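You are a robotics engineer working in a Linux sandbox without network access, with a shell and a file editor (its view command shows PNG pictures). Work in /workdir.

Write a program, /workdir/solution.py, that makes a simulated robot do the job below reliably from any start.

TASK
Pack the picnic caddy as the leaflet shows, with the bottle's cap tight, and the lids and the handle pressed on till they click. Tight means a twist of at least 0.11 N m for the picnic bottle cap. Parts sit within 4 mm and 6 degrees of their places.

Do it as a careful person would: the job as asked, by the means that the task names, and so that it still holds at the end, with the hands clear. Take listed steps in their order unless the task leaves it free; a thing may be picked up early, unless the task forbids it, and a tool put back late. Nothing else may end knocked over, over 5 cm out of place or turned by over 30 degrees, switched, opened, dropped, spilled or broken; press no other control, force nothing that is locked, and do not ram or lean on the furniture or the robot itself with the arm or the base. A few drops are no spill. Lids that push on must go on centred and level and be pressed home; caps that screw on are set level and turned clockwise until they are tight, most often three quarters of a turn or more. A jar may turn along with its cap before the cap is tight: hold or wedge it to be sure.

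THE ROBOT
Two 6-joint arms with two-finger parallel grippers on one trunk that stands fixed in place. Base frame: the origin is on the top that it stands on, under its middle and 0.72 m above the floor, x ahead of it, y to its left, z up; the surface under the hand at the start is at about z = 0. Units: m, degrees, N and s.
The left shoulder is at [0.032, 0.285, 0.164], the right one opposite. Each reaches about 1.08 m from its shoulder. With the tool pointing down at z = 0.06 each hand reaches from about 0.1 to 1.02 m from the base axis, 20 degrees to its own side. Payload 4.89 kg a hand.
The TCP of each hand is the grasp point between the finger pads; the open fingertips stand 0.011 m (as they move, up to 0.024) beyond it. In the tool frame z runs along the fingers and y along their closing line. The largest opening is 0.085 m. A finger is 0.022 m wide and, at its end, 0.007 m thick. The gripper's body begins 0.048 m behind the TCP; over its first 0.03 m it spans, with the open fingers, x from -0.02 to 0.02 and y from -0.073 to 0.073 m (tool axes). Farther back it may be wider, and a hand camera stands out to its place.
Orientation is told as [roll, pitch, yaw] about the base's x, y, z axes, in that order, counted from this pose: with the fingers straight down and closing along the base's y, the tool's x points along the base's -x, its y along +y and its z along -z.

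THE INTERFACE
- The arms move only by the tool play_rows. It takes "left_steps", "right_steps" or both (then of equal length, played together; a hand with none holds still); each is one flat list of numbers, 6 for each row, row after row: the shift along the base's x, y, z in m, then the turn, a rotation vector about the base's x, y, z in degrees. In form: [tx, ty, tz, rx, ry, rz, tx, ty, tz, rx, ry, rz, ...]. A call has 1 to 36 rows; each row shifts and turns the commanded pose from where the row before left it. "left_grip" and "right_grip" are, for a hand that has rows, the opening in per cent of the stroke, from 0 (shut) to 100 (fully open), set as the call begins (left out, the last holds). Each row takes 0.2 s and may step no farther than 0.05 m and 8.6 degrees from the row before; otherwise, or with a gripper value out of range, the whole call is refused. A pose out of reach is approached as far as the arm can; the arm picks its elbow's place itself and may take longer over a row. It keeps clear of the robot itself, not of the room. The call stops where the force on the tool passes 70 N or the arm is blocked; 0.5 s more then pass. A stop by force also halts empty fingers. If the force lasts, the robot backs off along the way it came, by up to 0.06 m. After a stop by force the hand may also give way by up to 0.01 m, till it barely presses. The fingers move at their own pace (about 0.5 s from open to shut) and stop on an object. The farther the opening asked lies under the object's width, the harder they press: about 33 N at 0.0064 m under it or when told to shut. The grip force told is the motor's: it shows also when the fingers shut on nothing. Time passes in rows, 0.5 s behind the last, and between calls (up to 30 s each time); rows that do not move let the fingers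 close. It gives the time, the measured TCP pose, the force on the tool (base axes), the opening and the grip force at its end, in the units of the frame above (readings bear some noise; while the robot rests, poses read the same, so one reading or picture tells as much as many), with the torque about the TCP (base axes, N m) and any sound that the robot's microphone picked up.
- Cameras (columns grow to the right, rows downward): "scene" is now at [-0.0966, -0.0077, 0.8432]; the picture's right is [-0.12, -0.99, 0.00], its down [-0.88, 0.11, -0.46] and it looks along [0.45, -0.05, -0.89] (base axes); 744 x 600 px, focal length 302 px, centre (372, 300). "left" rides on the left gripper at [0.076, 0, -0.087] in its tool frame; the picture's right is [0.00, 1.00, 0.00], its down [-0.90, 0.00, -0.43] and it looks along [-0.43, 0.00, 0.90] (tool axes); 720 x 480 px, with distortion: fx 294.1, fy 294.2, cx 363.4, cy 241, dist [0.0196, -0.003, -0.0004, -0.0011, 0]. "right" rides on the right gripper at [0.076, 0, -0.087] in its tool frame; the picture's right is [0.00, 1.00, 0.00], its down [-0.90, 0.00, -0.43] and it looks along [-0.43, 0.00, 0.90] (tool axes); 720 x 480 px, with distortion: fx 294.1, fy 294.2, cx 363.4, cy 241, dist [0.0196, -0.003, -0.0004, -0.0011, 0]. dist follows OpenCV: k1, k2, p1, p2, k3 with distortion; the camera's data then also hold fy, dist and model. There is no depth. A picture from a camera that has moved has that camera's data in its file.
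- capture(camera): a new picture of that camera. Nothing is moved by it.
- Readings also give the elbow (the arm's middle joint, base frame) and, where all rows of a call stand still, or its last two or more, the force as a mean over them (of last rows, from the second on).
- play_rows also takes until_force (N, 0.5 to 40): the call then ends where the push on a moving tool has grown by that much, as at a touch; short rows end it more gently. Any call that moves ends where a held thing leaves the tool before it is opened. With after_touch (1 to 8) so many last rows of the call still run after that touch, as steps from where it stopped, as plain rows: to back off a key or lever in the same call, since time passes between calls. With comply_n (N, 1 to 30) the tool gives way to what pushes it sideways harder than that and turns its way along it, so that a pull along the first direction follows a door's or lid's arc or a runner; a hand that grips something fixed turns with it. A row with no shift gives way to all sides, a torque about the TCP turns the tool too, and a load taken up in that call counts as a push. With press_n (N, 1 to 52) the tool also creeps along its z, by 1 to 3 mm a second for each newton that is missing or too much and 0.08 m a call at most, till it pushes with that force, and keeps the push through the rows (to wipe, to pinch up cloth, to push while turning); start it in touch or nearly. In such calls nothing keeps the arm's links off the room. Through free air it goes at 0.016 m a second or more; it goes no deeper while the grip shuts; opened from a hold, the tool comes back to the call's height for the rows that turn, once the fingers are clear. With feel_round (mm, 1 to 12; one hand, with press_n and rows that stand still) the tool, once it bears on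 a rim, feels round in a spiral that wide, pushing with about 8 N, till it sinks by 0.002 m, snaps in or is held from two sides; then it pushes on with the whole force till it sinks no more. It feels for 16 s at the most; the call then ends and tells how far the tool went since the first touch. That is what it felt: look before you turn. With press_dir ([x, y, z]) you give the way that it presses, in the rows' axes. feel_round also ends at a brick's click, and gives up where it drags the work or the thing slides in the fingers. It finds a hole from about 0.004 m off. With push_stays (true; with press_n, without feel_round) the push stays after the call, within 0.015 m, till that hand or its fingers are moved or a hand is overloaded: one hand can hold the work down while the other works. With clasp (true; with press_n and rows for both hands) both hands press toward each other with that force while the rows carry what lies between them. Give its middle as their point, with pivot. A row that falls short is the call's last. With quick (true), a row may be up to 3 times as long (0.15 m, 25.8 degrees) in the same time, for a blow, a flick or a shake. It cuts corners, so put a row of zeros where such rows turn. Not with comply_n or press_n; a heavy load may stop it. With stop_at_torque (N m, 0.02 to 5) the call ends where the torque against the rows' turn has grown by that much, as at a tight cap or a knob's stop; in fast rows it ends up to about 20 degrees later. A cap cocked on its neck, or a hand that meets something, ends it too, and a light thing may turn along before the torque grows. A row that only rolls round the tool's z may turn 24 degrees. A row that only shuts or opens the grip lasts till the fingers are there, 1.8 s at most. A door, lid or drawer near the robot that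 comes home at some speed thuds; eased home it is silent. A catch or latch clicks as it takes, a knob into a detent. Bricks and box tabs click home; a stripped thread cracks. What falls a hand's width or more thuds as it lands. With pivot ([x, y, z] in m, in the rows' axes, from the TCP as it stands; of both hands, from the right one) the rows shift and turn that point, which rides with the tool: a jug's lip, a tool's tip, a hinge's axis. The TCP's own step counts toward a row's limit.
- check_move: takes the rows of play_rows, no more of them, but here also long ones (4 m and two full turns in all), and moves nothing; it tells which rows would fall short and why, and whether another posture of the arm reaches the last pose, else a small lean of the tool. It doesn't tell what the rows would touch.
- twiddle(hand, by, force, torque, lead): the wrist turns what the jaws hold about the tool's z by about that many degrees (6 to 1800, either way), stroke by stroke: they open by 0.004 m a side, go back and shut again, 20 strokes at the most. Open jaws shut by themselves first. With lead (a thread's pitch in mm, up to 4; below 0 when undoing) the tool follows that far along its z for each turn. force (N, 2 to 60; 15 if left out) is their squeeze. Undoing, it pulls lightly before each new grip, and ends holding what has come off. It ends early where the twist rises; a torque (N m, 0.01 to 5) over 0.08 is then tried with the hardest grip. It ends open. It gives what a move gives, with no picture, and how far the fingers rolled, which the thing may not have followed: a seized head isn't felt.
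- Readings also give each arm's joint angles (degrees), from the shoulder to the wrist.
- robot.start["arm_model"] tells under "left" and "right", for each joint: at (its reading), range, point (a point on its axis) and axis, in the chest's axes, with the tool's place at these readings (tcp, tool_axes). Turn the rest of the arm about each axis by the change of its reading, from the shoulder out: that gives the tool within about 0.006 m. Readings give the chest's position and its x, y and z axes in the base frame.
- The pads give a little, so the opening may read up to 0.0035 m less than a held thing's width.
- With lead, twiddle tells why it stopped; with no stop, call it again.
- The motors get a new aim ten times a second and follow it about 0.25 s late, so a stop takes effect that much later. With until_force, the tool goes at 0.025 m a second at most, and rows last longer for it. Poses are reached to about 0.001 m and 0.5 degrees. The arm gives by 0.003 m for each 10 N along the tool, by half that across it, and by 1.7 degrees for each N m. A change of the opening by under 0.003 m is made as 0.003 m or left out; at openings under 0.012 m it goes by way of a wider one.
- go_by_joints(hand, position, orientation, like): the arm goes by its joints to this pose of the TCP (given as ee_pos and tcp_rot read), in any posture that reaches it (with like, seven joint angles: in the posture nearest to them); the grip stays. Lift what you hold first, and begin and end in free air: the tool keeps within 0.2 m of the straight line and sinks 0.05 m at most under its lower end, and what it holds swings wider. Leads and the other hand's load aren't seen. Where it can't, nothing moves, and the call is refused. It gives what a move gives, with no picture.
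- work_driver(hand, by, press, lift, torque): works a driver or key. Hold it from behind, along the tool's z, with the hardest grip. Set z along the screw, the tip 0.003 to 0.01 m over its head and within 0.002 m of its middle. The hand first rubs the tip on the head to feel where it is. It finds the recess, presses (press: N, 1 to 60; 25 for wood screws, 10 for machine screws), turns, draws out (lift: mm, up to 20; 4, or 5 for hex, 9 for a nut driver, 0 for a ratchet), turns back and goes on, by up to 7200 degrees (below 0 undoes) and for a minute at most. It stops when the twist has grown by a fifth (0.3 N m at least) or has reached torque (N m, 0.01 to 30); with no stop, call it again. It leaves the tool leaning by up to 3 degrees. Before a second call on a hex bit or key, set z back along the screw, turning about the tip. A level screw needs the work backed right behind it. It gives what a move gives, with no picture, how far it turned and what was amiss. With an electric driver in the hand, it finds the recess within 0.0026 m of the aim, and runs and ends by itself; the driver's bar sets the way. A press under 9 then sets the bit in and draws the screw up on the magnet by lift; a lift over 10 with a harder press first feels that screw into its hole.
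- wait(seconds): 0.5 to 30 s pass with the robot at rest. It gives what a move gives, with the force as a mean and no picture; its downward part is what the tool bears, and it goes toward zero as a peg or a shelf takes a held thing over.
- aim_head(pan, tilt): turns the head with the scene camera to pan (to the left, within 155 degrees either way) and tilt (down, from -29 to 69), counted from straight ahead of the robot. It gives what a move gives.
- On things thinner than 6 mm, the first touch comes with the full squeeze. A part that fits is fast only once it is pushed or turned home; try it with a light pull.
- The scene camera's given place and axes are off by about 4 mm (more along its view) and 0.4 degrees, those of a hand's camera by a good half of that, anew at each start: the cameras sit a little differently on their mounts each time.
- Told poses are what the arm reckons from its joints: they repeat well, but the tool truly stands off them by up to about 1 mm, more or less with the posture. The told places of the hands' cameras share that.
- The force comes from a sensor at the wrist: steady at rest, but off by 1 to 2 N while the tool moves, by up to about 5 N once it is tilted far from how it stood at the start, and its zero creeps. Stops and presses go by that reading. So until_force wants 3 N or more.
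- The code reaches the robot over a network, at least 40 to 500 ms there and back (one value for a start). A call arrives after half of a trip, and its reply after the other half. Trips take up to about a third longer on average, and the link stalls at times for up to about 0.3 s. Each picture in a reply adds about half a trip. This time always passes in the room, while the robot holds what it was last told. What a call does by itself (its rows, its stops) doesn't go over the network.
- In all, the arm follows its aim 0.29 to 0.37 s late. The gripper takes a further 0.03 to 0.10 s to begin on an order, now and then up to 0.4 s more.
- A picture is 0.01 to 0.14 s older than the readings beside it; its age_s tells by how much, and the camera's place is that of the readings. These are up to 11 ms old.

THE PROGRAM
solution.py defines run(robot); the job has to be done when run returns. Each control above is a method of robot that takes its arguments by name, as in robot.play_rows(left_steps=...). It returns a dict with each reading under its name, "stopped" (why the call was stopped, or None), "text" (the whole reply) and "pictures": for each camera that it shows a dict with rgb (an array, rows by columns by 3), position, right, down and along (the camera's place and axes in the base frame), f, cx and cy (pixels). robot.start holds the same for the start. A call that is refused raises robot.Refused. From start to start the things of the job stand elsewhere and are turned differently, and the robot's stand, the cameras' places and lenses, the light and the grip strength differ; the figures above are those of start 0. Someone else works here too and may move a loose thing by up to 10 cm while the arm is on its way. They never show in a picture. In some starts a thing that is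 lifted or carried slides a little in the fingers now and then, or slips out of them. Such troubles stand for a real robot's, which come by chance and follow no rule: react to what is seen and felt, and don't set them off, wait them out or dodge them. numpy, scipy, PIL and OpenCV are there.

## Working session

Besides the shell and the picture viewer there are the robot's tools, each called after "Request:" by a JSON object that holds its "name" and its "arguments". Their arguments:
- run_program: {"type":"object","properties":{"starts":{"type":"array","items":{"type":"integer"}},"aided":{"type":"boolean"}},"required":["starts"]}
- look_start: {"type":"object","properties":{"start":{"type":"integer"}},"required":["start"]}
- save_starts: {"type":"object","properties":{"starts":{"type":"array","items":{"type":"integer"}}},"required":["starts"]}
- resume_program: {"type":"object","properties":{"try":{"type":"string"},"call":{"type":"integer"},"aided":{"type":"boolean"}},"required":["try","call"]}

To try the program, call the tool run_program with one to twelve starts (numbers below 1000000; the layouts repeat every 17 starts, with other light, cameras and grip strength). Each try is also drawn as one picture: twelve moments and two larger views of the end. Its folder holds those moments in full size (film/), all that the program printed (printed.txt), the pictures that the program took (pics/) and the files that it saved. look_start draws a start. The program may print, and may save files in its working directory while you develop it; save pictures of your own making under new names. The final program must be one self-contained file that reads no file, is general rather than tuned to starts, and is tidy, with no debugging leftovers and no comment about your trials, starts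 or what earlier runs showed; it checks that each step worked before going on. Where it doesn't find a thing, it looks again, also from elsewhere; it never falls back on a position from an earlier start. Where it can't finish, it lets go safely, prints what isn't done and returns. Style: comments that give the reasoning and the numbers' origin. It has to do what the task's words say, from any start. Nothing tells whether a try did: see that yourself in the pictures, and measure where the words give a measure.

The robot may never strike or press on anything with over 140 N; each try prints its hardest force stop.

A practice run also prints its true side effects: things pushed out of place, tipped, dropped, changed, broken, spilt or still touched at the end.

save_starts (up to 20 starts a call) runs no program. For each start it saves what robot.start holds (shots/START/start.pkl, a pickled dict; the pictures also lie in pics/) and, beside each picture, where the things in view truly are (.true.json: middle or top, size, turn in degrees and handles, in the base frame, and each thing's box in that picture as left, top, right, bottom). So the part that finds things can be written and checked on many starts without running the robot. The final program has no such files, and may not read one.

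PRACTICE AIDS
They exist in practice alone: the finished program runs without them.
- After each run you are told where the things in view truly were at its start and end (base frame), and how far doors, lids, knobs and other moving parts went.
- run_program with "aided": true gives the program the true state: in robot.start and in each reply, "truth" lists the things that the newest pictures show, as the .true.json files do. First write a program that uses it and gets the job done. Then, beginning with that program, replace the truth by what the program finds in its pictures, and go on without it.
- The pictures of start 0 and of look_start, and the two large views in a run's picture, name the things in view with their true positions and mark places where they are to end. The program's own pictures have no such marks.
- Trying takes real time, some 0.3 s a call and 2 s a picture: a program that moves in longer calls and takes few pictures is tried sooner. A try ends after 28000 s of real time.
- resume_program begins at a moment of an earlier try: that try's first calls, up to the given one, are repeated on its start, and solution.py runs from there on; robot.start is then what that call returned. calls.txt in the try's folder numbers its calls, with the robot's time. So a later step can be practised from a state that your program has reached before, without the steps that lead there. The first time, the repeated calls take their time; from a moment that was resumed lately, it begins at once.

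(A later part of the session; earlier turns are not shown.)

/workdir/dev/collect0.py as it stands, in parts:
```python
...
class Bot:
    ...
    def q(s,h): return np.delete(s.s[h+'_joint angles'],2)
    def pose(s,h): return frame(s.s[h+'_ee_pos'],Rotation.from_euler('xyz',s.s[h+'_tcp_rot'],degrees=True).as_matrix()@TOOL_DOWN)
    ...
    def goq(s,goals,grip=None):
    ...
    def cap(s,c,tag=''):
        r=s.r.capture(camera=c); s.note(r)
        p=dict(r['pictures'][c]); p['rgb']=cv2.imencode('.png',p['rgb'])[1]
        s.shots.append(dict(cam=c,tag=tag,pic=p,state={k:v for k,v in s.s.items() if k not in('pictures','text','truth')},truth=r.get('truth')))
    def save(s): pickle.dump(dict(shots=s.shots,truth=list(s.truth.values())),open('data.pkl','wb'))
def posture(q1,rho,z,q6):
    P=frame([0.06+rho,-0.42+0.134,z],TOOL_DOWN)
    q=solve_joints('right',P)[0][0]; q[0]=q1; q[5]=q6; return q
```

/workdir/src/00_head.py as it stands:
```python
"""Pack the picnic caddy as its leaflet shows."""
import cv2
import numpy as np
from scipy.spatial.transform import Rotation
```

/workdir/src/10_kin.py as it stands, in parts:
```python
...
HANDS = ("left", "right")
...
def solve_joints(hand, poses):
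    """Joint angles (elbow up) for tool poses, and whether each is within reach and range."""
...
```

View /tmp/a.png

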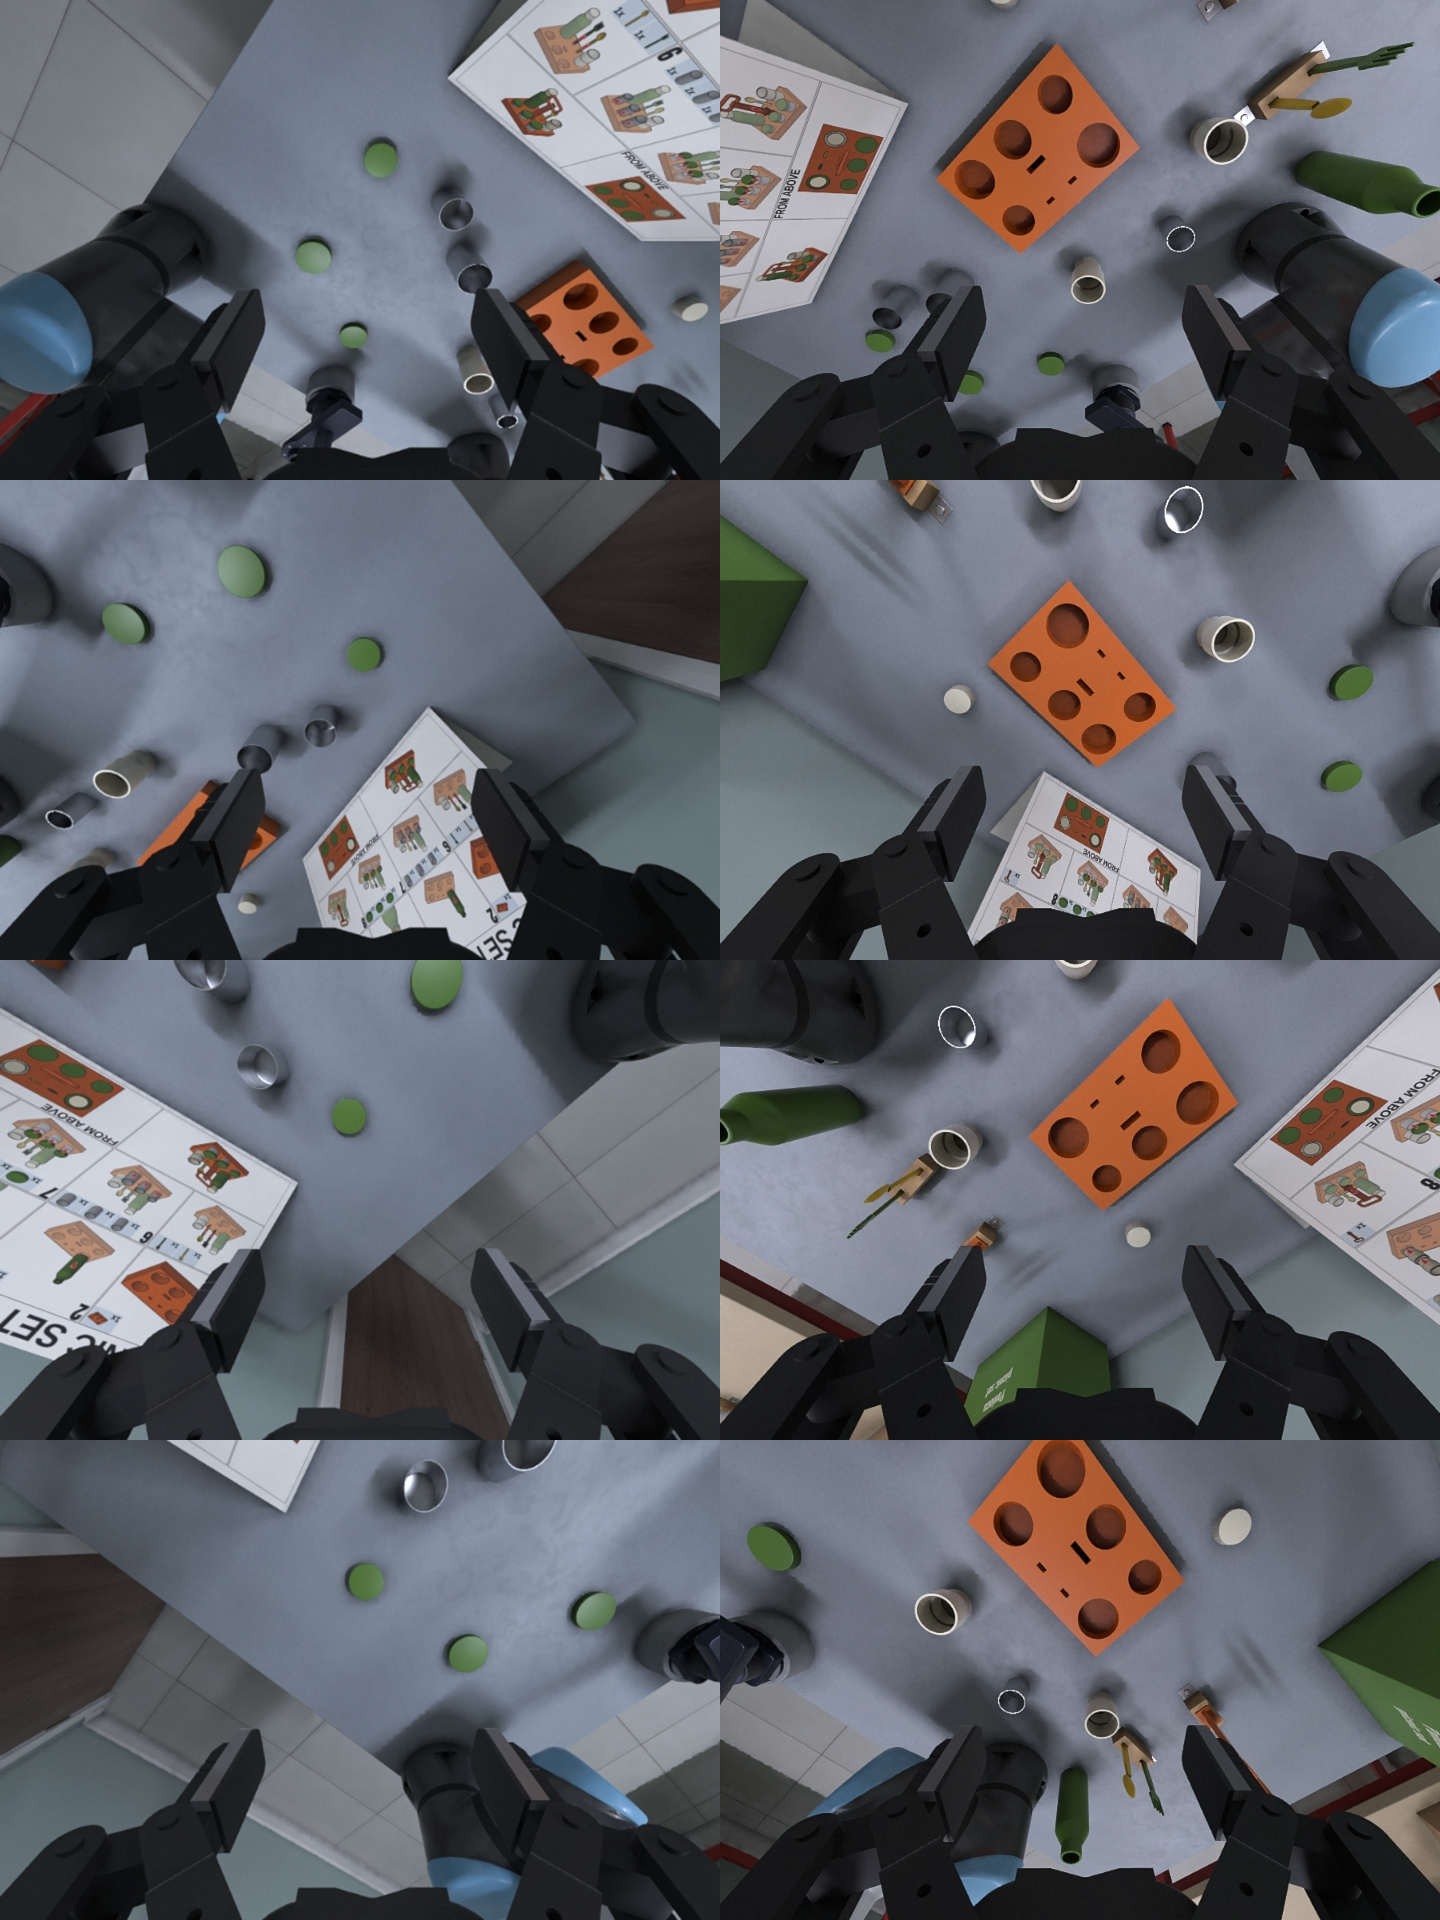

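```bash
cd /workdir; cat > dev/run_survey.py <<'E'
def run(robot):
    b=Bot(robot)
    for c in ('scene','left','right'):
        p=dict(robot.start['pictures'][c]); p['rgb']=cv2.imencode('.png',p['rgb'])[1]
        b.shots.append(dict(cam=c,tag='start',pic=p,state={k:v for k,v in b.s.items() if k not in('pictures','text','truth')},truth=None))
    up={}
    for h in HANDS:
        P=b.pose(h); P[2,3]=0.37; up[h]=solve_joints(h,P)[0][0]
    b.goq(up)
    b.goq({h:posture(b.q(h)[0],0.36,0.37,b.q(h)[5]) for h in HANDS})
    for q6,q5,pitch in ((-150,90,0),(-60,90,0),(0,90,0),(70,90,0),(150,90,0),(90,115,0)):
        g=posture(2,0.36,0.37,q6); g[4]=q5
        b.goq({h:g for h in HANDS})
        for h in HANDS: b.cap(h,'survey')
    b.cap('scene','survey')
    b.save()
E
cat src/00_head.py src/10_kin.py dev/collect0.py dev/run_survey.py > solution.py
```

```text
(no output)
```

Request:
{"name": "run_program", "arguments": {"starts": [1,2,3,4,5,6,7,8,9], "aided": true}}

```text
start 1: the program ran to its end; ended at 25 s after 21 calls; force stops 0; side effects: none; picture: runs/005_start1/film.png
truly, at the start (base frame, m): picnic caddy middle [0.409, -0.218, 0.018], turned -178.0 degrees; small picnic tub middle [0.12, -0.075, 0.025], turned 101.0 degrees; medium picnic tub middle [0.349, 0.121, 0.03], turned -72.0 degrees; large picnic tub middle [0.421, 0.303, 0.035], turned 23.0 degrees; picnic bottle middle [0.581, -0.327, 0.083], turned -168.0 degrees; picnic beaker middle [0.175, -0.519, 0.034], turned 170.0 degrees; picnic beaker middle [0.52, -0.04, 0.034], turned -69.0 degrees; picnic fork middle [0.283, -0.556, 0.074], turned -90.0 degrees; picnic spoon middle [0.278, -0.504, 0.073], turned -90.0 degrees; small tub lid middle [0.47, 0.098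, 0.007], turned -95.0 degrees; medium tub lid middle [0.328, -0.052, 0.007], turned -73.0 degrees; large tub lid middle [0.253, 0.118, 0.007], turned 6.0 degrees; picnic bottle cap middle [0.182, -0.323, 0.011], turned -147.0 degrees; caddy handle middle [0.42, -0.55, 0.108], turned -90.0 degrees; leaflet middle [0.681, 0.017, 0.133], turned -91.0 degrees; picnic gift box middle [0.71, -0.7, 0.105], turned -86.0 degrees
truly, at the end (base frame, m): picnic caddy middle [0.409, -0.218, 0.018], turned -178.0 degrees; small picnic tub middle [0.12, -0.075, 0.025], turned 101.0 degrees; medium picnic tub middle [0.349, 0.121, 0.03], turned -72.0 degrees; large picnic tub middle [0.421, 0.303, 0.035], turned 23.0 degrees; picnic bottle middle [0.581, -0.327, 0.083], turned -168.0 degrees; picnic beaker middle [0.175, -0.519, 0.034], turned 170.0 degrees; picnic beaker middle [0.52, -0.04, 0.034], turned -69.0 degrees; picnic fork middle [0.283, -0.556, 0.074], turned -90.0 degrees; picnic spoon middle [0.278, -0.504, 0.073], turned -90.0 degrees; small tub lid middle [0.47, 0.098, 0.007], turned -95.0 degrees; medium tub lid middle [0.328, -0.052, 0.007], turned -73.0 degrees; large tub lid middle [0.253, 0.118, 0.007], turned 6.0 degrees; picnic bottle cap middle [0.182, -0.323, 0.011], turned -147.0 degrees; caddy handle middle [0.42, -0.55, 0.108], turned -90.0 degrees

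start 2: the program ran to its end; ended at 28 s after 21 calls; force stops 0; side effects: none; picture: runs/005_start2/film.png
truly, at the start (base frame, m): picnic caddy middle [0.37, 0.005, 0.018], turned 176.0 degrees; small picnic tub middle [0.215, -0.136, 0.025], turned 15.0 degrees; medium picnic tub middle [0.392, 0.465, 0.03], turned -51.0 degrees; large picnic tub middle [0.353, 0.281, 0.035], turned -25.0 degrees; picnic bottle middle [0.277, -0.534, 0.083], turned 169.0 degrees; picnic beaker middle [0.558, -0.292, 0.034], turned -50.0 degrees; picnic beaker middle [0.21, 0.162, 0.034], turned 81.0 degrees; picnic fork middle [0.282, -0.406, 0.074], turned -90.0 degrees; picnic spoon middle [0.278, -0.354, 0.073], turned -90.0 degrees; small tub lid middle [0.445, 0.294, 0.007], turned 113.0 degrees; medium tub lid middle [0.278, 0.425, 0.007], turned -129.0 degrees; large tub lid middle [0.219, 0.264, 0.007], turned -47.0 degrees; picnic bottle cap middle [0.145, -0.301, 0.011], turned 32.0 degrees; caddy handle middle [0.42, -0.4, 0.108], turned -90.0 degrees; leaflet middle [0.67, 0.256, 0.133], turned -91.0 degrees
truly, at the end (base frame, m): picnic caddy middle [0.37, 0.005, 0.018], turned 176.0 degrees; small picnic tub middle [0.215, -0.136, 0.025], turned 15.0 degrees; medium picnic tub middle [0.392, 0.465, 0.03], turned -51.0 degrees; large picnic tub middle [0.353, 0.281, 0.035], turned -25.0 degrees; picnic bottle middle [0.277, -0.534, 0.083], turned 169.0 degrees; picnic beaker middle [0.558, -0.292, 0.034], turned -50.0 degrees; picnic beaker middle [0.21, 0.162, 0.034], turned 81.0 degrees; picnic fork middle [0.282, -0.406, 0.074], turned -90.0 degrees; picnic spoon middle [0.278, -0.354, 0.073], turned -90.0 degrees; small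 tub lid middle [0.445, 0.294, 0.007], turned 113.0 degrees; medium tub lid middle [0.278, 0.425, 0.007], turned -129.0 degrees; large tub lid middle [0.219, 0.264, 0.007], turned -47.0 degrees; caddy handle middle [0.42, -0.4, 0.108], turned -90.0 degrees; leaflet middle [0.67, 0.256, 0.133], turned -91.0 degrees; picnic gift box middle [0.71, -0.55, 0.105], turned -86.0 degrees

start 3: the program ran to its end; ended at 30 s after 21 calls; force stops 0; side effects: none; picture: runs/005_start3/film.png
truly, at the start (base frame, m): picnic caddy middle [0.319, -0.044, 0.018], turned 10.0 degrees; small picnic tub middle [0.429, 0.129, 0.025], turned 90.0 degrees; medium picnic tub middle [0.346, 0.328, 0.03], turned 117.0 degrees; large picnic tub middle [0.305, 0.138, 0.035], turned -92.0 degrees; picnic bottle middle [0.424, -0.203, 0.083], turned -100.0 degrees; picnic beaker middle [0.511, 0.047, 0.034], turned 131.0 degrees; picnic fork middle [0.282, -0.456, 0.074], turned -90.0 degrees; picnic spoon middle [0.278, -0.404, 0.073], turned -90.0 degrees; small tub lid middle [0.505, 0.223, 0.007], turned 86.0 degrees; medium tub lid middle [0.18, 0.139, 0.007], turned 2.0 degrees; large tub lid middle [0.173, 0.296, 0.007], turned 1.0 degrees; picnic bottle cap middle [0.315, -0.29, 0.011], turned 23.0 degrees; caddy handle middle [0.42, -0.45, 0.108], turned -90.0 degrees; leaflet middle [0.668, 0.211, 0.133], turned -92.0 degrees; picnic gift box middle [0.71, -0.6, 0.105], turned -86.0 degrees
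truly, at the end (base frame, m): picnic caddy middle [0.319, -0.044, 0.018], turned 10.0 degrees; small picnic tub middle [0.429, 0.129, 0.025], turned 90.0 degrees; medium picnic tub middle [0.346, 0.328, 0.03], turned 117.0 degrees; large picnic tub middle [0.305, 0.138, 0.035], turned -92.0 degrees; picnic bottle middle [0.424, -0.203, 0.083], turned -100.0 degrees; picnic beaker middle [0.263, -0.574, 0.034], turned 77.0 degrees; picnic beaker middle [0.511, 0.047, 0.034], turned 131.0 degrees; picnic fork middle [0.282, -0.456, 0.074], turned -90.0 degrees; picnic spoon middle [0.278, -0.404, 0.073], turned -90.0 degrees; small tub lid middle [0.505, 0.223, 0.007], turned 86.0 degrees; medium tub lid middle [0.18, 0.139, 0.007], turned 2.0 degrees; large tub lid middle [0.173, 0.296, 0.007], turned 1.0 degrees; picnic bottle cap middle [0.315, -0.29, 0.011], turned 23.0 degrees; caddy handle middle [0.42, -0.45, 0.108], turned -90.0 degrees; leaflet middle [0.668, 0.211, 0.133], turned -92.0 degrees

start 4: the program ran to its end; ended at 25 s after 21 calls; force stops 0; side effects: none; picture: runs/005_start4/film.png
truly, at the start (base frame, m): picnic caddy middle [0.395, 0.264, 0.018], turned -6.0 degrees; small picnic tub middle [0.17, 0.254, 0.025], turned 141.0 degrees; large picnic tub middle [0.303, 0.601, 0.035], turned -152.0 degrees; picnic bottle middle [0.568, 0.073, 0.083], turned -24.0 degrees; picnic beaker middle [0.143, 0.08, 0.034], turned 9.0 degrees; picnic beaker middle [0.44, 0.058, 0.034], turned 38.0 degrees; picnic fork middle [0.282, -0.156, 0.074], turned -90.0 degrees; picnic spoon middle [0.278, -0.104, 0.073], turned -90.0 degrees; small tub lid middle [0.307, 0.402, 0.007], turned 172.0 degrees; medium tub lid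 middle [0.201, 0.383, 0.007], turned 106.0 degrees; large tub lid middle [0.111, 0.554, 0.007], turned -154.0 degrees; picnic bottle cap middle [0.14, -0.112, 0.011], turned -34.0 degrees; caddy handle middle [0.42, -0.15, 0.108], turned -90.0 degrees; leaflet middle [0.664, 0.384, 0.133], turned -86.0 degrees
truly, at the end (base frame, m): picnic caddy middle [0.395, 0.264, 0.018], turned -6.0 degrees; small picnic tub middle [0.17, 0.254, 0.025], turned 141.0 degrees; medium picnic tub middle [0.428, 0.574, 0.03], turned 4.0 degrees; large picnic tub middle [0.303, 0.601, 0.035], turned -152.0 degrees; picnic bottle middle [0.568, 0.073, 0.083], turned -24.0 degrees; picnic beaker middle [0.143, 0.08, 0.034], turned 9.0 degrees; picnic beaker middle [0.44, 0.058, 0.034], turned 38.0 degrees; picnic fork middle [0.282, -0.156, 0.074], turned -90.0 degrees; picnic spoon middle [0.278, -0.104, 0.073], turned -90.0 degrees; small tub lid middle [0.307, 0.402, 0.007], turned 172.0 degrees; medium tub lid middle [0.201, 0.383, 0.007], turned 106.0 degrees; large tub lid middle [0.111, 0.554, 0.007], turned -154.0 degrees; picnic bottle cap middle [0.14, -0.112, 0.011], turned -34.0 degrees; caddy handle middle [0.42, -0.15, 0.108], turned -90.0 degrees; leaflet middle [0.664, 0.384, 0.133], turned -86.0 degrees; picnic gift box middle [0.71, -0.3, 0.105], turned -86.0 degrees

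start 5: the program ran to its end; ended at 23 s after 21 calls; force stops 0; side effects: none; picture: runs/005_start5/film.png
truly, at the start (base frame, m): picnic caddy middle [0.365, -0.232, 0.018], turned -87.0 degrees; small picnic tub middle [0.442, -0.007, 0.025], turned -122.0 degrees; medium picnic tub middle [0.476, 0.234, 0.03], turned -132.0 degrees; large picnic tub middle [0.28, 0.221, 0.035], turned -96.0 degrees; picnic bottle middle [0.588, -0.24, 0.083], turned 175.0 degrees; picnic beaker middle [0.428, -0.439, 0.034], turned 164.0 degrees; picnic beaker middle [0.421, 0.125, 0.034], turned -132.0 degrees; small tub lid middle [0.08, -0.1, 0.007], turned -28.0 degrees; medium tub lid middle [0.198, -0.116, 0.007], turned 1.0 degrees; large tub lid middle [0.299, 0.013, 0.007], turned -52.0 degrees; picnic bottle cap middle [0.145, -0.226, 0.011], turned 89.0 degrees; caddy handle middle [0.42, -0.55, 0.108], turned -90.0 degrees; leaflet middle [0.663, 0.043, 0.133], turned -82.0 degrees; picnic gift box middle [0.71, -0.7, 0.105], turned -86.0 degrees
truly, at the end (base frame, m): picnic caddy middle [0.365, -0.232, 0.018], turned -87.0 degrees; small picnic tub middle [0.442, -0.007, 0.025], turned -122.0 degrees; medium picnic tub middle [0.476, 0.234, 0.03], turned -132.0 degrees; large picnic tub middle [0.28, 0.221, 0.035], turned -96.0 degrees; picnic bottle middle [0.588, -0.24, 0.083], turned 175.0 degrees; picnic beaker middle [0.428, -0.439, 0.034], turned 164.0 degrees; picnic beaker middle [0.421, 0.125, 0.034], turned -132.0 degrees; picnic fork middle [0.282, -0.556, 0.074], turned -90.0 degrees; picnic spoon middle [0.278, -0.504, 0.073], turned -90.0 degrees; small tub lid middle [0.08, -0.1, 0.007], turned -28.0 degrees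; medium tub lid middle [0.198, -0.116, 0.007], turned 1.0 degrees; large tub lid middle [0.299, 0.013, 0.007], turned -52.0 degrees; picnic bottle cap middle [0.145, -0.226, 0.011], turned 89.0 degrees; caddy handle middle [0.42, -0.55, 0.108], turned -90.0 degrees

start 6: the program ran to its end; ended at 27 s after 21 calls; force stops 0; side effects: none; picture: runs/005_start6/film.png
truly, at the start (base frame, m): picnic caddy middle [0.466, -0.039, 0.018], turned 89.0 degrees; small picnic tub middle [0.2, 0.204, 0.025], turned 16.0 degrees; medium picnic tub middle [0.294, 0.364, 0.03], turned 9.0 degrees; large picnic tub middle [0.346, 0.268, 0.035], turned 20.0 degrees; picnic bottle middle [0.234, 0.022, 0.083], turned -75.0 degrees; picnic beaker middle [0.156, -0.097, 0.034], turned -7.0 degrees; picnic beaker middle [0.493, 0.204, 0.034], turned 86.0 degrees; picnic fork middle [0.282, -0.356, 0.074], turned -90.0 degrees; picnic spoon middle [0.278, -0.304, 0.073], turned -90.0 degrees; small tub lid middle [0.516, 0.321, 0.007], turned -157.0 degrees; medium tub lid middle [0.292, 0.135, 0.007], turned -150.0 degrees; large tub lid middle [0.403, 0.139, 0.007], turned -118.0 degrees; picnic bottle cap middle [0.339, 0.049, 0.011], turned 172.0 degrees; caddy handle middle [0.42, -0.35, 0.108], turned -90.0 degrees; leaflet middle [0.666, 0.318, 0.133], turned -92.0 degrees
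truly, at the end (base frame, m): picnic caddy middle [0.466, -0.039, 0.018], turned 89.0 degrees; small picnic tub middle [0.2, 0.204, 0.025], turned 16.0 degrees; medium picnic tub middle [0.294, 0.364, 0.03], turned 9.0 degrees; large picnic tub middle [0.346, 0.268, 0.035], turned 20.0 degrees; picnic bottle middle [0.234, 0.022, 0.083], turned -75.0 degrees; picnic beaker middle [0.156, -0.097, 0.034], turned -7.0 degrees; picnic beaker middle [0.493, 0.204, 0.034], turned 86.0 degrees; picnic fork middle [0.282, -0.356, 0.074], turned -90.0 degrees; picnic spoon middle [0.278, -0.304, 0.073], turned -90.0 degrees; small tub lid middle [0.516, 0.321, 0.007], turned -157.0 degrees; medium tub lid middle [0.292, 0.135, 0.007], turned -150.0 degrees; large tub lid middle [0.403, 0.139, 0.007], turned -118.0 degrees; picnic bottle cap middle [0.339, 0.049, 0.011], turned 172.0 degrees; caddy handle middle [0.42, -0.35, 0.108], turned -90.0 degrees; leaflet middle [0.666, 0.318, 0.133], turned -92.0 degrees; picnic gift box middle [0.71, -0.5, 0.105], turned -86.0 degrees

start 7: the program ran to its end; ended at 29 s after 21 calls; force stops 0; side effects: none; picture: runs/005_start7/film.png
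truly, at the start (base frame, m): picnic caddy middle [0.316, -0.027, 0.018], turned 175.0 degrees; small picnic tub middle [0.401, 0.105, 0.025], turned 163.0 degrees; medium picnic tub middle [0.507, 0.244, 0.03], turned 52.0 degrees; large picnic tub middle [0.531, -0.044, 0.035], turned 55.0 degrees; picnic bottle middle [0.516, -0.259, 0.083], turned 32.0 degrees; picnic beaker middle [0.334, 0.204, 0.034], turned -5.0 degrees; picnic fork middle [0.282, -0.356, 0.074], turned -90.0 degrees; picnic spoon middle [0.278, -0.304, 0.073], turned -90.0 degrees; small tub lid middle [0.402, 0.32, 0.007], turned -59.0 degrees; medium tub lid middle [0.312, 0.333, 0.007], turned -178.0 degrees; large tub lid middle [0.121, 0.158, 0.007], turned -29.0 degrees; picnic bottle cap middle [0.499, -0.345, 0.011], turned 43.0 degrees; caddy handle middle [0.42, -0.35, 0.108], turned -90.0 degrees; leaflet middle [0.679, 0.253, 0.133], turned -94.0 degrees; picnic gift box middle [0.71, -0.5, 0.105], turned -86.0 degrees
truly, at the end (base frame, m): picnic caddy middle [0.316, -0.027, 0.018], turned 175.0 degrees; small picnic tub middle [0.401, 0.105, 0.025], turned 163.0 degrees; medium picnic tub middle [0.507, 0.244, 0.03], turned 52.0 degrees; large picnic tub middle [0.531, -0.044, 0.035], turned 55.0 degrees; picnic bottle middle [0.516, -0.259, 0.083], turned 32.0 degrees; picnic beaker middle [0.292, -0.485, 0.034], turned 86.0 degrees; picnic beaker middle [0.334, 0.204, 0.034], turned -5.0 degrees; picnic fork middle [0.282, -0.356, 0.074], turned -90.0 degrees; picnic spoon middle [0.278, -0.304, 0.073], turned -90.0 degrees; small tub lid middle [0.402, 0.32, 0.007], turned -59.0 degrees; medium tub lid middle [0.312, 0.333, 0.007], turned -178.0 degrees; large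 tub lid middle [0.121, 0.158, 0.007], turned -29.0 degrees; picnic bottle cap middle [0.499, -0.345, 0.011], turned 43.0 degrees; caddy handle middle [0.42, -0.35, 0.108], turned -90.0 degrees; leaflet middle [0.679, 0.253, 0.133], turned -94.0 degrees; picnic gift box middle [0.71, -0.5, 0.105], turned -86.0 degrees

start 8: the program ran to its end; ended at 34 s after 21 calls; force stops 0; side effects: none; picture: runs/005_start8/film.png
truly, at the start (base frame, m): picnic caddy middle [0.278, -0.11, 0.018], turned -179.0 degrees; small picnic tub middle [0.332, 0.043, 0.025], turned 12.0 degrees; medium picnic tub middle [0.296, 0.282, 0.03], turned 171.0 degrees; large picnic tub middle [0.441, 0.048, 0.035], turned -162.0 degrees; picnic bottle middle [0.539, -0.272, 0.083], turned -11.0 degrees; picnic beaker middle [0.348, 0.193, 0.034], turned -135.0 degrees; small tub lid middle [0.41, 0.299, 0.007], turned -84.0 degrees; medium tub lid middle [0.485, 0.203, 0.007], turned -103.0 degrees; large tub lid middle [0.42, 0.384, 0.007], turned 77.0 degrees; picnic bottle cap middle [0.545, -0.474, 0.011], turned 150.0 degrees; caddy handle middle [0.42, -0.4, 0.108], turned -90.0 degrees; leaflet middle [0.667, 0.264, 0.133], turned -92.0 degrees; tumbler shipping case middle [0.7, -1.04, 0.068], turned -87.0 degrees; picnic gift box middle [0.71, -0.55, 0.105], turned -86.0 degrees
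truly, at the end (base frame, m): picnic caddy middle [0.278, -0.11, 0.018], turned -179.0 degrees; small picnic tub middle [0.332, 0.043, 0.025], turned 12.0 degrees; medium picnic tub middle [0.296, 0.282, 0.03], turned 171.0 degrees; large picnic tub middle [0.441, 0.048, 0.035], turned -162.0 degrees; picnic bottle middle [0.539, -0.272, 0.083], turned -11.0 degrees; picnic beaker middle [0.18, -0.465, 0.034], turned 116.0 degrees; picnic beaker middle [0.348, 0.193, 0.034], turned -135.0 degrees; picnic fork middle [0.282, -0.406, 0.074], turned -90.0 degrees; picnic spoon middle [0.278, -0.354, 0.073], turned -90.0 degrees; small tub lid middle [0.41, 0.299, 0.007], turned -84.0 degrees; medium tub lid middle [0.485, 0.203, 0.007], turned -103.0 degrees; large tub lid middle [0.42, 0.384, 0.007], turned 77.0 degrees; picnic bottle cap middle [0.545, -0.474, 0.011], turned 150.0 degrees; caddy handle middle [0.42, -0.4, 0.108], turned -90.0 degrees; leaflet middle [0.667, 0.264, 0.133], turned -92.0 degrees; picnic gift box middle [0.71, -0.55, 0.105], turned -86.0 degrees

start 9: the program ran to its end; ended at 34 s after 21 calls; force stops 0; side effects: none; picture: runs/005_start9/film.png
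truly, at the start (base frame, m): picnic caddy middle [0.287, 0.027, 0.018], turned -2.0 degrees; medium picnic tub middle [0.489, 0.088, 0.03], turned 112.0 degrees; large picnic tub middle [0.477, -0.126, 0.035], turned -71.0 degrees; picnic bottle middle [0.581, -0.108, 0.083], turned 43.0 degrees; picnic beaker middle [0.32, -0.175, 0.034], turned 148.0 degrees; picnic beaker middle [0.509, 0.19, 0.034], turned -51.0 degrees; picnic fork middle [0.282, -0.356, 0.074], turned -90.0 degrees; picnic spoon middle [0.278, -0.304, 0.073], turned -90.0 degrees; small tub lid middle [0.339, 0.168, 0.007], turned -108.0 degrees; large tub lid middle [0.494, 0.414, 0.007], turned -107.0 degrees; picnic bottle cap middle [0.172, -0.247, 0.011], turned 22.0 degrees; caddy handle middle [0.42, -0.35, 0.108], turned -90.0 degrees; leaflet middle [0.687, 0.227, 0.133], turned -95.0 degrees; picnic gift box middle [0.71, -0.5, 0.105], turned -86.0 degrees
truly, at the end (base frame, m): picnic caddy middle [0.287, 0.027, 0.018], turned -2.0 degrees; small picnic tub middle [0.258, 0.444, 0.025], turned 157.0 degrees; medium picnic tub middle [0.489, 0.088, 0.03], turned 112.0 degrees; large picnic tub middle [0.477, -0.126, 0.035], turned -71.0 degrees; picnic bottle middle [0.581, -0.108, 0.083], turned 43.0 degrees; picnic beaker middle [0.32, -0.175, 0.034], turned 148.0 degrees; picnic beaker middle [0.509, 0.19, 0.034], turned -51.0 degrees; picnic fork middle [0.282, -0.356, 0.074], turned -90.0 degrees; picnic spoon middle [0.278, -0.304, 0.073], turned -90.0 degrees; small tub lid middle [0.339, 0.168, 0.007], turned -108.0 degrees; large tub lid middle [0.494, 0.414, 0.007], turned -107.0 degrees; picnic bottle cap middle [0.172, -0.247, 0.011], turned 22.0 degrees; caddy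 handle middle [0.42, -0.35, 0.108], turned -90.0 degrees; picnic gift box middle [0.71, -0.5, 0.105], turned -86.0 degrees; leaflet middle [0.687, 0.227, 0.133], turned -95.0 degrees
```

Request:
{"name": "run_program", "arguments": {"starts": [10,11,13,14,15,16,17,29], "aided": true}}

```text
start 10: the program ran to its end; ended at 29 s after 21 calls; force stops 0; side effects: none; picture: runs/006_start10/film.png
truly, at the start (base frame, m): picnic caddy middle [0.358, -0.075, 0.018], turned -92.0 degrees; small picnic tub middle [0.387, 0.228, 0.025], turned -34.0 degrees; medium picnic tub middle [0.482, 0.13, 0.03], turned -119.0 degrees; large picnic tub middle [0.523, -0.037, 0.035], turned -144.0 degrees; picnic bottle middle [0.546, -0.255, 0.083], turned 149.0 degrees; picnic beaker middle [0.212, -0.019, 0.034], turned 170.0 degrees; picnic beaker middle [0.428, 0.387, 0.034], turned -22.0 degrees; picnic fork middle [0.282, -0.456, 0.074], turned -90.0 degrees; picnic spoon middle [0.278, -0.404, 0.073], turned -90.0 degrees; small tub lid middle [0.207, 0.125, 0.007], turned 13.0 degrees; medium tub lid middle [0.609, -0.116, 0.007], turned -169.0 degrees; large tub lid middle [0.301, 0.299, 0.007], turned 4.0 degrees; picnic bottle cap middle [0.637, -0.366, 0.011], turned -1.0 degrees; caddy handle middle [0.42, -0.45, 0.108], turned -90.0 degrees; leaflet middle [0.703, 0.165, 0.133], turned -94.0 degrees; picnic gift box middle [0.71, -0.6, 0.105], turned -86.0 degrees
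truly, at the end (base frame, m): picnic caddy middle [0.358, -0.075, 0.018], turned -92.0 degrees; small picnic tub middle [0.387, 0.228, 0.025], turned -34.0 degrees; medium picnic tub middle [0.482, 0.13, 0.03], turned -119.0 degrees; large picnic tub middle [0.523, -0.037, 0.035], turned -144.0 degrees; picnic bottle middle [0.546, -0.255, 0.083], turned 149.0 degrees; picnic beaker middle [0.212, -0.019, 0.034], turned 170.0 degrees; picnic beaker middle [0.428, 0.387, 0.034], turned -22.0 degrees; picnic fork middle [0.282, -0.456, 0.074], turned -90.0 degrees; picnic spoon middle [0.278, -0.404, 0.073], turned -90.0 degrees; small tub lid middle [0.207, 0.125, 0.007], turned 13.0 degrees; medium tub lid middle [0.609, -0.116, 0.007], turned -169.0 degrees; large tub lid middle [0.301, 0.299, 0.007], turned 4.0 degrees; picnic bottle cap middle [0.637, -0.366, 0.011], turned -1.0 degrees; caddy handle middle [0.42, -0.45, 0.108], turned -90.0 degrees

start 11: the program ran to its end; ended at 32 s after 21 calls; force stops 0; side effects: none; picture: runs/006_start11/film.png
truly, at the start (base frame, m): picnic caddy middle [0.355, -0.07, 0.018], turned -16.0 degrees; small picnic tub middle [0.388, 0.104, 0.025], turned 157.0 degrees; medium picnic tub middle [0.413, 0.349, 0.03], turned -118.0 degrees; large picnic tub middle [0.092, 0.234, 0.035], turned 32.0 degrees; picnic bottle middle [0.122, 0.024, 0.083], turned -129.0 degrees; picnic beaker middle [0.558, -0.143, 0.034], turned 59.0 degrees; picnic beaker middle [0.362, 0.214, 0.034], turned 111.0 degrees; picnic fork middle [0.232, -0.406, 0.074], turned -90.0 degrees; picnic spoon middle [0.228, -0.354, 0.073], turned -90.0 degrees; small tub lid middle [0.481, 0.193, 0.007], turned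 67.0 degrees; medium tub lid middle [0.218, 0.11, 0.007], turned -75.0 degrees; large tub lid middle [0.179, 0.23, 0.007], turned -4.0 degrees; picnic bottle cap middle [0.423, -0.272, 0.011], turned -132.0 degrees; caddy handle middle [0.37, -0.4, 0.108], turned -90.0 degrees; leaflet middle [0.636, 0.225, 0.133], turned -93.0 degrees
truly, at the end (base frame, m): picnic caddy middle [0.355, -0.07, 0.018], turned -16.0 degrees; small picnic tub middle [0.388, 0.104, 0.025], turned 157.0 degrees; medium picnic tub middle [0.413, 0.349, 0.03], turned -118.0 degrees; large picnic tub middle [0.092, 0.234, 0.035], turned 32.0 degrees; picnic bottle middle [0.122, 0.024, 0.083], turned -129.0 degrees; picnic beaker middle [0.558, -0.143, 0.034], turned 59.0 degrees; picnic beaker middle [0.362, 0.214, 0.034], turned 111.0 degrees; picnic fork middle [0.232, -0.406, 0.074], turned -90.0 degrees; picnic spoon middle [0.228, -0.354, 0.073], turned -90.0 degrees; small tub lid middle [0.481, 0.193, 0.007], turned 67.0 degrees; medium tub lid middle [0.218, 0.11, 0.007], turned -75.0 degrees; large tub lid middle [0.179, 0.23, 0.007], turned -4.0 degrees; picnic bottle cap middle [0.423, -0.272, 0.011], turned -132.0 degrees; caddy handle middle [0.37, -0.4, 0.108], turned -90.0 degrees; leaflet middle [0.636, 0.225, 0.133], turned -93.0 degrees; picnic gift box middle [0.66, -0.55, 0.105], turned -86.0 degrees

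start 13: the program ran to its end; ended at 30 s after 21 calls; force stops 0; side effects: none; picture: runs/006_start13/film.png
truly, at the start (base frame, m): picnic caddy middle [0.361, 0.029, 0.018], turned 179.0 degrees; small picnic tub middle [0.237, -0.1, 0.025], turned 21.0 degrees; medium picnic tub middle [0.134, 0.08, 0.03], turned -110.0 degrees; large picnic tub middle [0.302, 0.384, 0.035], turned -107.0 degrees; picnic bottle middle [0.518, -0.215, 0.027], turned 70.0 degrees; picnic beaker middle [0.494, -0.135, 0.034], turned 166.0 degrees; picnic beaker middle [0.346, 0.161, 0.034], turned 172.0 degrees; picnic fork middle [0.232, -0.406, 0.074], turned -90.0 degrees; picnic spoon middle [0.228, -0.354, 0.073], turned -90.0 degrees; small tub lid middle [0.28, 0.257, 0.007], turned -105.0 degrees; medium tub lid middle [0.53, -0.079, 0.007], turned -90.0 degrees; large tub lid middle [0.183, 0.334, 0.007], turned 16.0 degrees; picnic bottle cap middle [0.454, -0.304, 0.011], turned 84.0 degrees; caddy handle middle [0.37, -0.4, 0.108], turned -90.0 degrees; leaflet middle [0.622, 0.244, 0.133], turned -86.0 degrees
truly, at the end (base frame, m): picnic caddy middle [0.361, 0.029, 0.018], turned 179.0 degrees; small picnic tub middle [0.237, -0.1, 0.025], turned 21.0 degrees; medium picnic tub middle [0.134, 0.08, 0.03], turned -110.0 degrees; large picnic tub middle [0.302, 0.384, 0.035], turned -107.0 degrees; picnic bottle middle [0.518, -0.215, 0.027], turned 70.0 degrees; picnic beaker middle [0.494, -0.135, 0.034], turned 166.0 degrees; picnic beaker middle [0.346, 0.161, 0.034], turned 172.0 degrees; picnic fork middle [0.232, -0.406, 0.074], turned -90.0 degrees; picnic spoon middle [0.228, -0.354, 0.073], turned -90.0 degrees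; small tub lid middle [0.28, 0.257, 0.007], turned -105.0 degrees; medium tub lid middle [0.53, -0.079, 0.007], turned -90.0 degrees; large tub lid middle [0.183, 0.334, 0.007], turned 16.0 degrees; picnic bottle cap middle [0.454, -0.304, 0.011], turned 84.0 degrees; caddy handle middle [0.37, -0.4, 0.108], turned -90.0 degrees; leaflet middle [0.622, 0.244, 0.133], turned -86.0 degrees; picnic gift box middle [0.66, -0.55, 0.105], turned -86.0 degrees

start 14: the program ran to its end; ended at 30 s after 21 calls; force stops 0; side effects: none; picture: runs/006_start14/film.png
truly, at the start (base frame, m): picnic caddy middle [0.324, -0.241, 0.018], turned 160.0 degrees; small picnic tub middle [0.452, 0.019, 0.025], turned 70.0 degrees; medium picnic tub middle [0.1, 0.111, 0.03], turned 165.0 degrees; large picnic tub middle [0.186, 0.301, 0.035], turned -143.0 degrees; picnic bottle middle [0.583, -0.413, 0.083], turned -139.0 degrees; picnic beaker middle [0.539, -0.223, 0.034], turned 137.0 degrees; picnic beaker middle [0.322, 0.207, 0.034], turned 6.0 degrees; small tub lid middle [0.282, -0.054, 0.007], turned 178.0 degrees; medium tub lid middle [0.492, 0.225, 0.007], turned -52.0 degrees; large tub lid middle [0.063, -0.09, 0.007], turned -169.0 degrees; picnic bottle cap middle [0.237, -0.615, 0.011], turned 18.0 degrees; picnic gift box middle [0.71, -0.7, 0.105], turned -86.0 degrees; leaflet middle [0.679, 0.087, 0.133], turned -91.0 degrees
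truly, at the end (base frame, m): picnic caddy middle [0.324, -0.241, 0.018], turned 160.0 degrees; small picnic tub middle [0.452, 0.019, 0.025], turned 70.0 degrees; medium picnic tub middle [0.1, 0.111, 0.03], turned 165.0 degrees; large picnic tub middle [0.186, 0.301, 0.035], turned -143.0 degrees; picnic bottle middle [0.583, -0.413, 0.083], turned -139.0 degrees; picnic beaker middle [0.539, -0.223, 0.034], turned 137.0 degrees; picnic beaker middle [0.322, 0.207, 0.034], turned 6.0 degrees; picnic fork middle [0.283, -0.556, 0.074], turned -90.0 degrees; picnic spoon middle [0.278, -0.504, 0.073], turned -90.0 degrees; small tub lid middle [0.282, -0.054, 0.007], turned 178.0 degrees; medium tub lid middle [0.492, 0.225, 0.007], turned -52.0 degrees; large tub lid middle [0.063, -0.09, 0.007], turned -169.0 degrees; picnic bottle cap middle [0.237, -0.615, 0.011], turned 18.0 degrees; caddy handle middle [0.42, -0.55, 0.108], turned -90.0 degrees

start 15: the program ran to its end; ended at 25 s after 21 calls; force stops 0; side effects: none; picture: runs/006_start15/film.png
truly, at the start (base frame, m): picnic caddy middle [0.289, -0.136, 0.018], turned 130.0 degrees; small picnic tub middle [0.539, 0.343, 0.025], turned -175.0 degrees; medium picnic tub middle [0.401, 0.171, 0.03], turned 78.0 degrees; large picnic tub middle [0.328, 0.285, 0.035], turned 73.0 degrees; picnic bottle middle [0.506, -0.055, 0.083], turned 129.0 degrees; picnic beaker middle [0.509, -0.165, 0.034], turned -69.0 degrees; picnic beaker middle [0.42, 0.071, 0.034], turned -176.0 degrees; picnic fork middle [0.282, -0.406, 0.074], turned -90.0 degrees; picnic spoon middle [0.278, -0.354, 0.073], turned -90.0 degrees; small tub lid middle [0.243, 0.208, 0.007], turned 174.0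 degrees; medium tub lid middle [0.177, 0.095, 0.007], turned -136.0 degrees; large tub lid middle [0.234, 0.442, 0.007], turned 142.0 degrees; picnic bottle cap middle [0.35, -0.497, 0.011], turned -112.0 degrees; caddy handle middle [0.42, -0.4, 0.108], turned -90.0 degrees; leaflet middle [0.685, 0.234, 0.133], turned -89.0 degrees; picnic gift box middle [0.71, -0.55, 0.105], turned -86.0 degrees
truly, at the end (base frame, m): picnic caddy middle [0.289, -0.136, 0.018], turned 130.0 degrees; small picnic tub middle [0.539, 0.343, 0.025], turned -175.0 degrees; medium picnic tub middle [0.401, 0.171, 0.03], turned 78.0 degrees; large picnic tub middle [0.328, 0.285, 0.035], turned 73.0 degrees; picnic bottle middle [0.506, -0.055, 0.083], turned 129.0 degrees; picnic beaker middle [0.509, -0.165, 0.034], turned -69.0 degrees; picnic beaker middle [0.42, 0.071, 0.034], turned -176.0 degrees; picnic fork middle [0.282, -0.406, 0.074], turned -90.0 degrees; picnic spoon middle [0.278, -0.354, 0.073], turned -90.0 degrees; small tub lid middle [0.243, 0.208, 0.007], turned 174.0 degrees; medium tub lid middle [0.177, 0.095, 0.007], turned -136.0 degrees; large tub lid middle [0.234, 0.442, 0.007], turned 142.0 degrees; picnic bottle cap middle [0.35, -0.497, 0.011], turned -112.0 degrees; caddy handle middle [0.42, -0.4, 0.108], turned -90.0 degrees; leaflet middle [0.685, 0.234, 0.133], turned -89.0 degrees; picnic gift box middle [0.71, -0.55, 0.105], turned -86.0 degrees

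start 16: the program ran to its end; ended at 25 s after 21 calls; force stops 0; side effects: none; picture: runs/006_start16/film.png
truly, at the start (base frame, m): picnic caddy middle [0.281, -0.241, 0.018], turned 146.0 degrees; small picnic tub middle [0.257, 0.168, 0.025], turned -84.0 degrees; medium picnic tub middle [0.331, 0.37, 0.03], turned 125.0 degrees; large picnic tub middle [0.426, -0.053, 0.035], turned 156.0 degrees; picnic bottle middle [0.519, -0.23, 0.083], turned 143.0 degrees; picnic beaker middle [0.187, -0.05, 0.034], turned -113.0 degrees; picnic beaker middle [0.222, 0.251, 0.034], turned 76.0 degrees; small tub lid middle [0.35, 0.16, 0.007], turned 180.0 degrees; medium tub lid middle [0.437, 0.177, 0.007], turned -91.0 degrees; large tub lid middle [0.256, 0.068, 0.007], turned -53.0 degrees; picnic bottle cap middle [0.443, -0.491, 0.011], turned -56.0 degrees; caddy handle middle [0.37, -0.45, 0.108], turned -90.0 degrees; leaflet middle [0.648, 0.132, 0.133], turned -87.0 degrees; picnic gift box middle [0.66, -0.6, 0.105], turned -86.0 degrees
truly, at the end (base frame, m): picnic caddy middle [0.281, -0.241, 0.018], turned 146.0 degrees; small picnic tub middle [0.257, 0.168, 0.025], turned -84.0 degrees; medium picnic tub middle [0.331, 0.37, 0.03], turned 125.0 degrees; large picnic tub middle [0.426, -0.053, 0.035], turned 156.0 degrees; picnic bottle middle [0.519, -0.23, 0.083], turned 143.0 degrees; picnic beaker middle [0.187, -0.05, 0.034], turned -113.0 degrees; picnic beaker middle [0.222, 0.251, 0.034], turned 76.0 degrees; picnic fork middle [0.232, -0.456, 0.074], turned -90.0 degrees; picnic spoon middle [0.228, -0.404, 0.073], turned -90.0 degrees; small tub lid middle [0.35, 0.16, 0.007], turned 180.0 degrees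; medium tub lid middle [0.437, 0.177, 0.007], turned -91.0 degrees; large tub lid middle [0.256, 0.068, 0.007], turned -53.0 degrees; picnic bottle cap middle [0.443, -0.491, 0.011], turned -56.0 degrees; caddy handle middle [0.37, -0.45, 0.108], turned -90.0 degrees; picnic gift box middle [0.66, -0.6, 0.105], turned -86.0 degrees

start 17: the program ran to its end; ended at 32 s after 21 calls; force stops 0; side effects: none; picture: runs/006_start17/film.png
truly, at the start (base frame, m): picnic caddy middle [0.319, -0.074, 0.018], turned -92.0 degrees; small picnic tub middle [0.506, 0.133, 0.025], turned -103.0 degrees; medium picnic tub middle [0.292, 0.362, 0.03], turned 83.0 degrees; large picnic tub middle [0.217, 0.14, 0.035], turned -172.0 degrees; picnic bottle middle [0.164, -0.333, 0.083], turned 50.0 degrees; picnic beaker middle [0.501, -0.388, 0.034], turned -21.0 degrees; picnic beaker middle [0.475, -0.105, 0.034], turned 56.0 degrees; picnic fork middle [0.282, -0.406, 0.074], turned -90.0 degrees; picnic spoon middle [0.278, -0.354, 0.073], turned -90.0 degrees; small tub lid middle [0.322, 0.276, 0.007], turned -14.0 degrees; medium tub lid middle [0.41, 0.136, 0.007], turned -12.0 degrees; large tub lid middle [0.14, 0.3, 0.007], turned -66.0 degrees; picnic bottle cap middle [0.502, -0.269, 0.011], turned -84.0 degrees; caddy handle middle [0.42, -0.4, 0.108], turned -90.0 degrees; leaflet middle [0.675, 0.122, 0.133], turned -97.0 degrees; picnic gift box middle [0.71, -0.55, 0.105], turned -86.0 degrees
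truly, at the end (base frame, m): picnic caddy middle [0.319, -0.074, 0.018], turned -92.0 degrees; small picnic tub middle [0.506, 0.133, 0.025], turned -103.0 degrees; medium picnic tub middle [0.292, 0.362, 0.03], turned 83.0 degrees; large picnic tub middle [0.217, 0.14, 0.035], turned -172.0 degrees; picnic bottle middle [0.164, -0.333, 0.083], turned 50.0 degrees; picnic beaker middle [0.501, -0.388, 0.034], turned -21.0 degrees; picnic beaker middle [0.475, -0.105, 0.034], turned 56.0 degrees; picnic fork middle [0.282, -0.406, 0.074], turned -90.0 degrees; picnic spoon middle [0.278, -0.354, 0.073], turned -90.0 degrees; small tub lid middle [0.322, 0.276, 0.007], turned -14.0 degrees; medium tub lid middle [0.41, 0.136, 0.007], turned -12.0 degrees; large tub lid middle [0.14, 0.3, 0.007], turned -66.0 degrees; picnic bottle cap middle [0.502, -0.269, 0.011], turned -84.0 degrees; caddy handle middle [0.42, -0.4, 0.108], turned -90.0 degrees; picnic gift box middle [0.71, -0.55, 0.105], turned -86.0 degrees

start 29: the program ran to its end; ended at 34 s after 21 calls; force stops 0; side effects: none; picture: runs/006_start29/film.png
truly, at the start (base frame, m): picnic caddy middle [0.437, -0.225, 0.018], turned 89.0 degrees; small picnic tub middle [0.213, -0.305, 0.025], turned -93.0 degrees; medium picnic tub middle [0.433, 0.135, 0.03], turned 124.0 degrees; large picnic tub middle [0.387, 0.039, 0.035], turned -140.0 degrees; picnic bottle middle [0.144, -0.516, 0.083], turned -141.0 degrees; picnic beaker middle [0.295, -0.424, 0.034], turned -48.0 degrees; picnic beaker middle [0.251, -0.15, 0.034], turned -32.0 degrees; picnic fork middle [0.282, -0.556, 0.074], turned -90.0 degrees; picnic spoon middle [0.278, -0.504, 0.073], turned -90.0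 degrees; small tub lid middle [0.41, 0.256, 0.007], turned 59.0 degrees; medium tub lid middle [0.136, 0.06, 0.007], turned 31.0 degrees; large tub lid middle [0.219, 0.226, 0.007], turned 114.0 degrees; picnic bottle cap middle [0.603, -0.34, 0.011], turned 49.0 degrees; caddy handle middle [0.42, -0.55, 0.108], turned -90.0 degrees; leaflet middle [0.671, 0.072, 0.133], turned -81.0 degrees
truly, at the end (base frame, m): picnic caddy middle [0.437, -0.225, 0.018], turned 89.0 degrees; small picnic tub middle [0.213, -0.305, 0.025], turned -93.0 degrees; medium picnic tub middle [0.433, 0.135, 0.03], turned 124.0 degrees; large picnic tub middle [0.387, 0.039, 0.035], turned -140.0 degrees; picnic bottle middle [0.144, -0.516, 0.083], turned -141.0 degrees; picnic beaker middle [0.295, -0.424, 0.034], turned -48.0 degrees; picnic beaker middle [0.251, -0.15, 0.034], turned -32.0 degrees; picnic fork middle [0.282, -0.556, 0.074], turned -90.0 degrees; picnic spoon middle [0.278, -0.504, 0.073], turned -90.0 degrees; small tub lid middle [0.41, 0.256, 0.007], turned 59.0 degrees; medium tub lid middle [0.136, 0.06, 0.007], turned 31.0 degrees; large tub lid middle [0.219, 0.226, 0.007], turned 114.0 degrees; picnic bottle cap middle [0.603, -0.34, 0.011], turned 49.0 degrees; caddy handle middle [0.42, -0.55, 0.108], turned -90.0 degrees
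```

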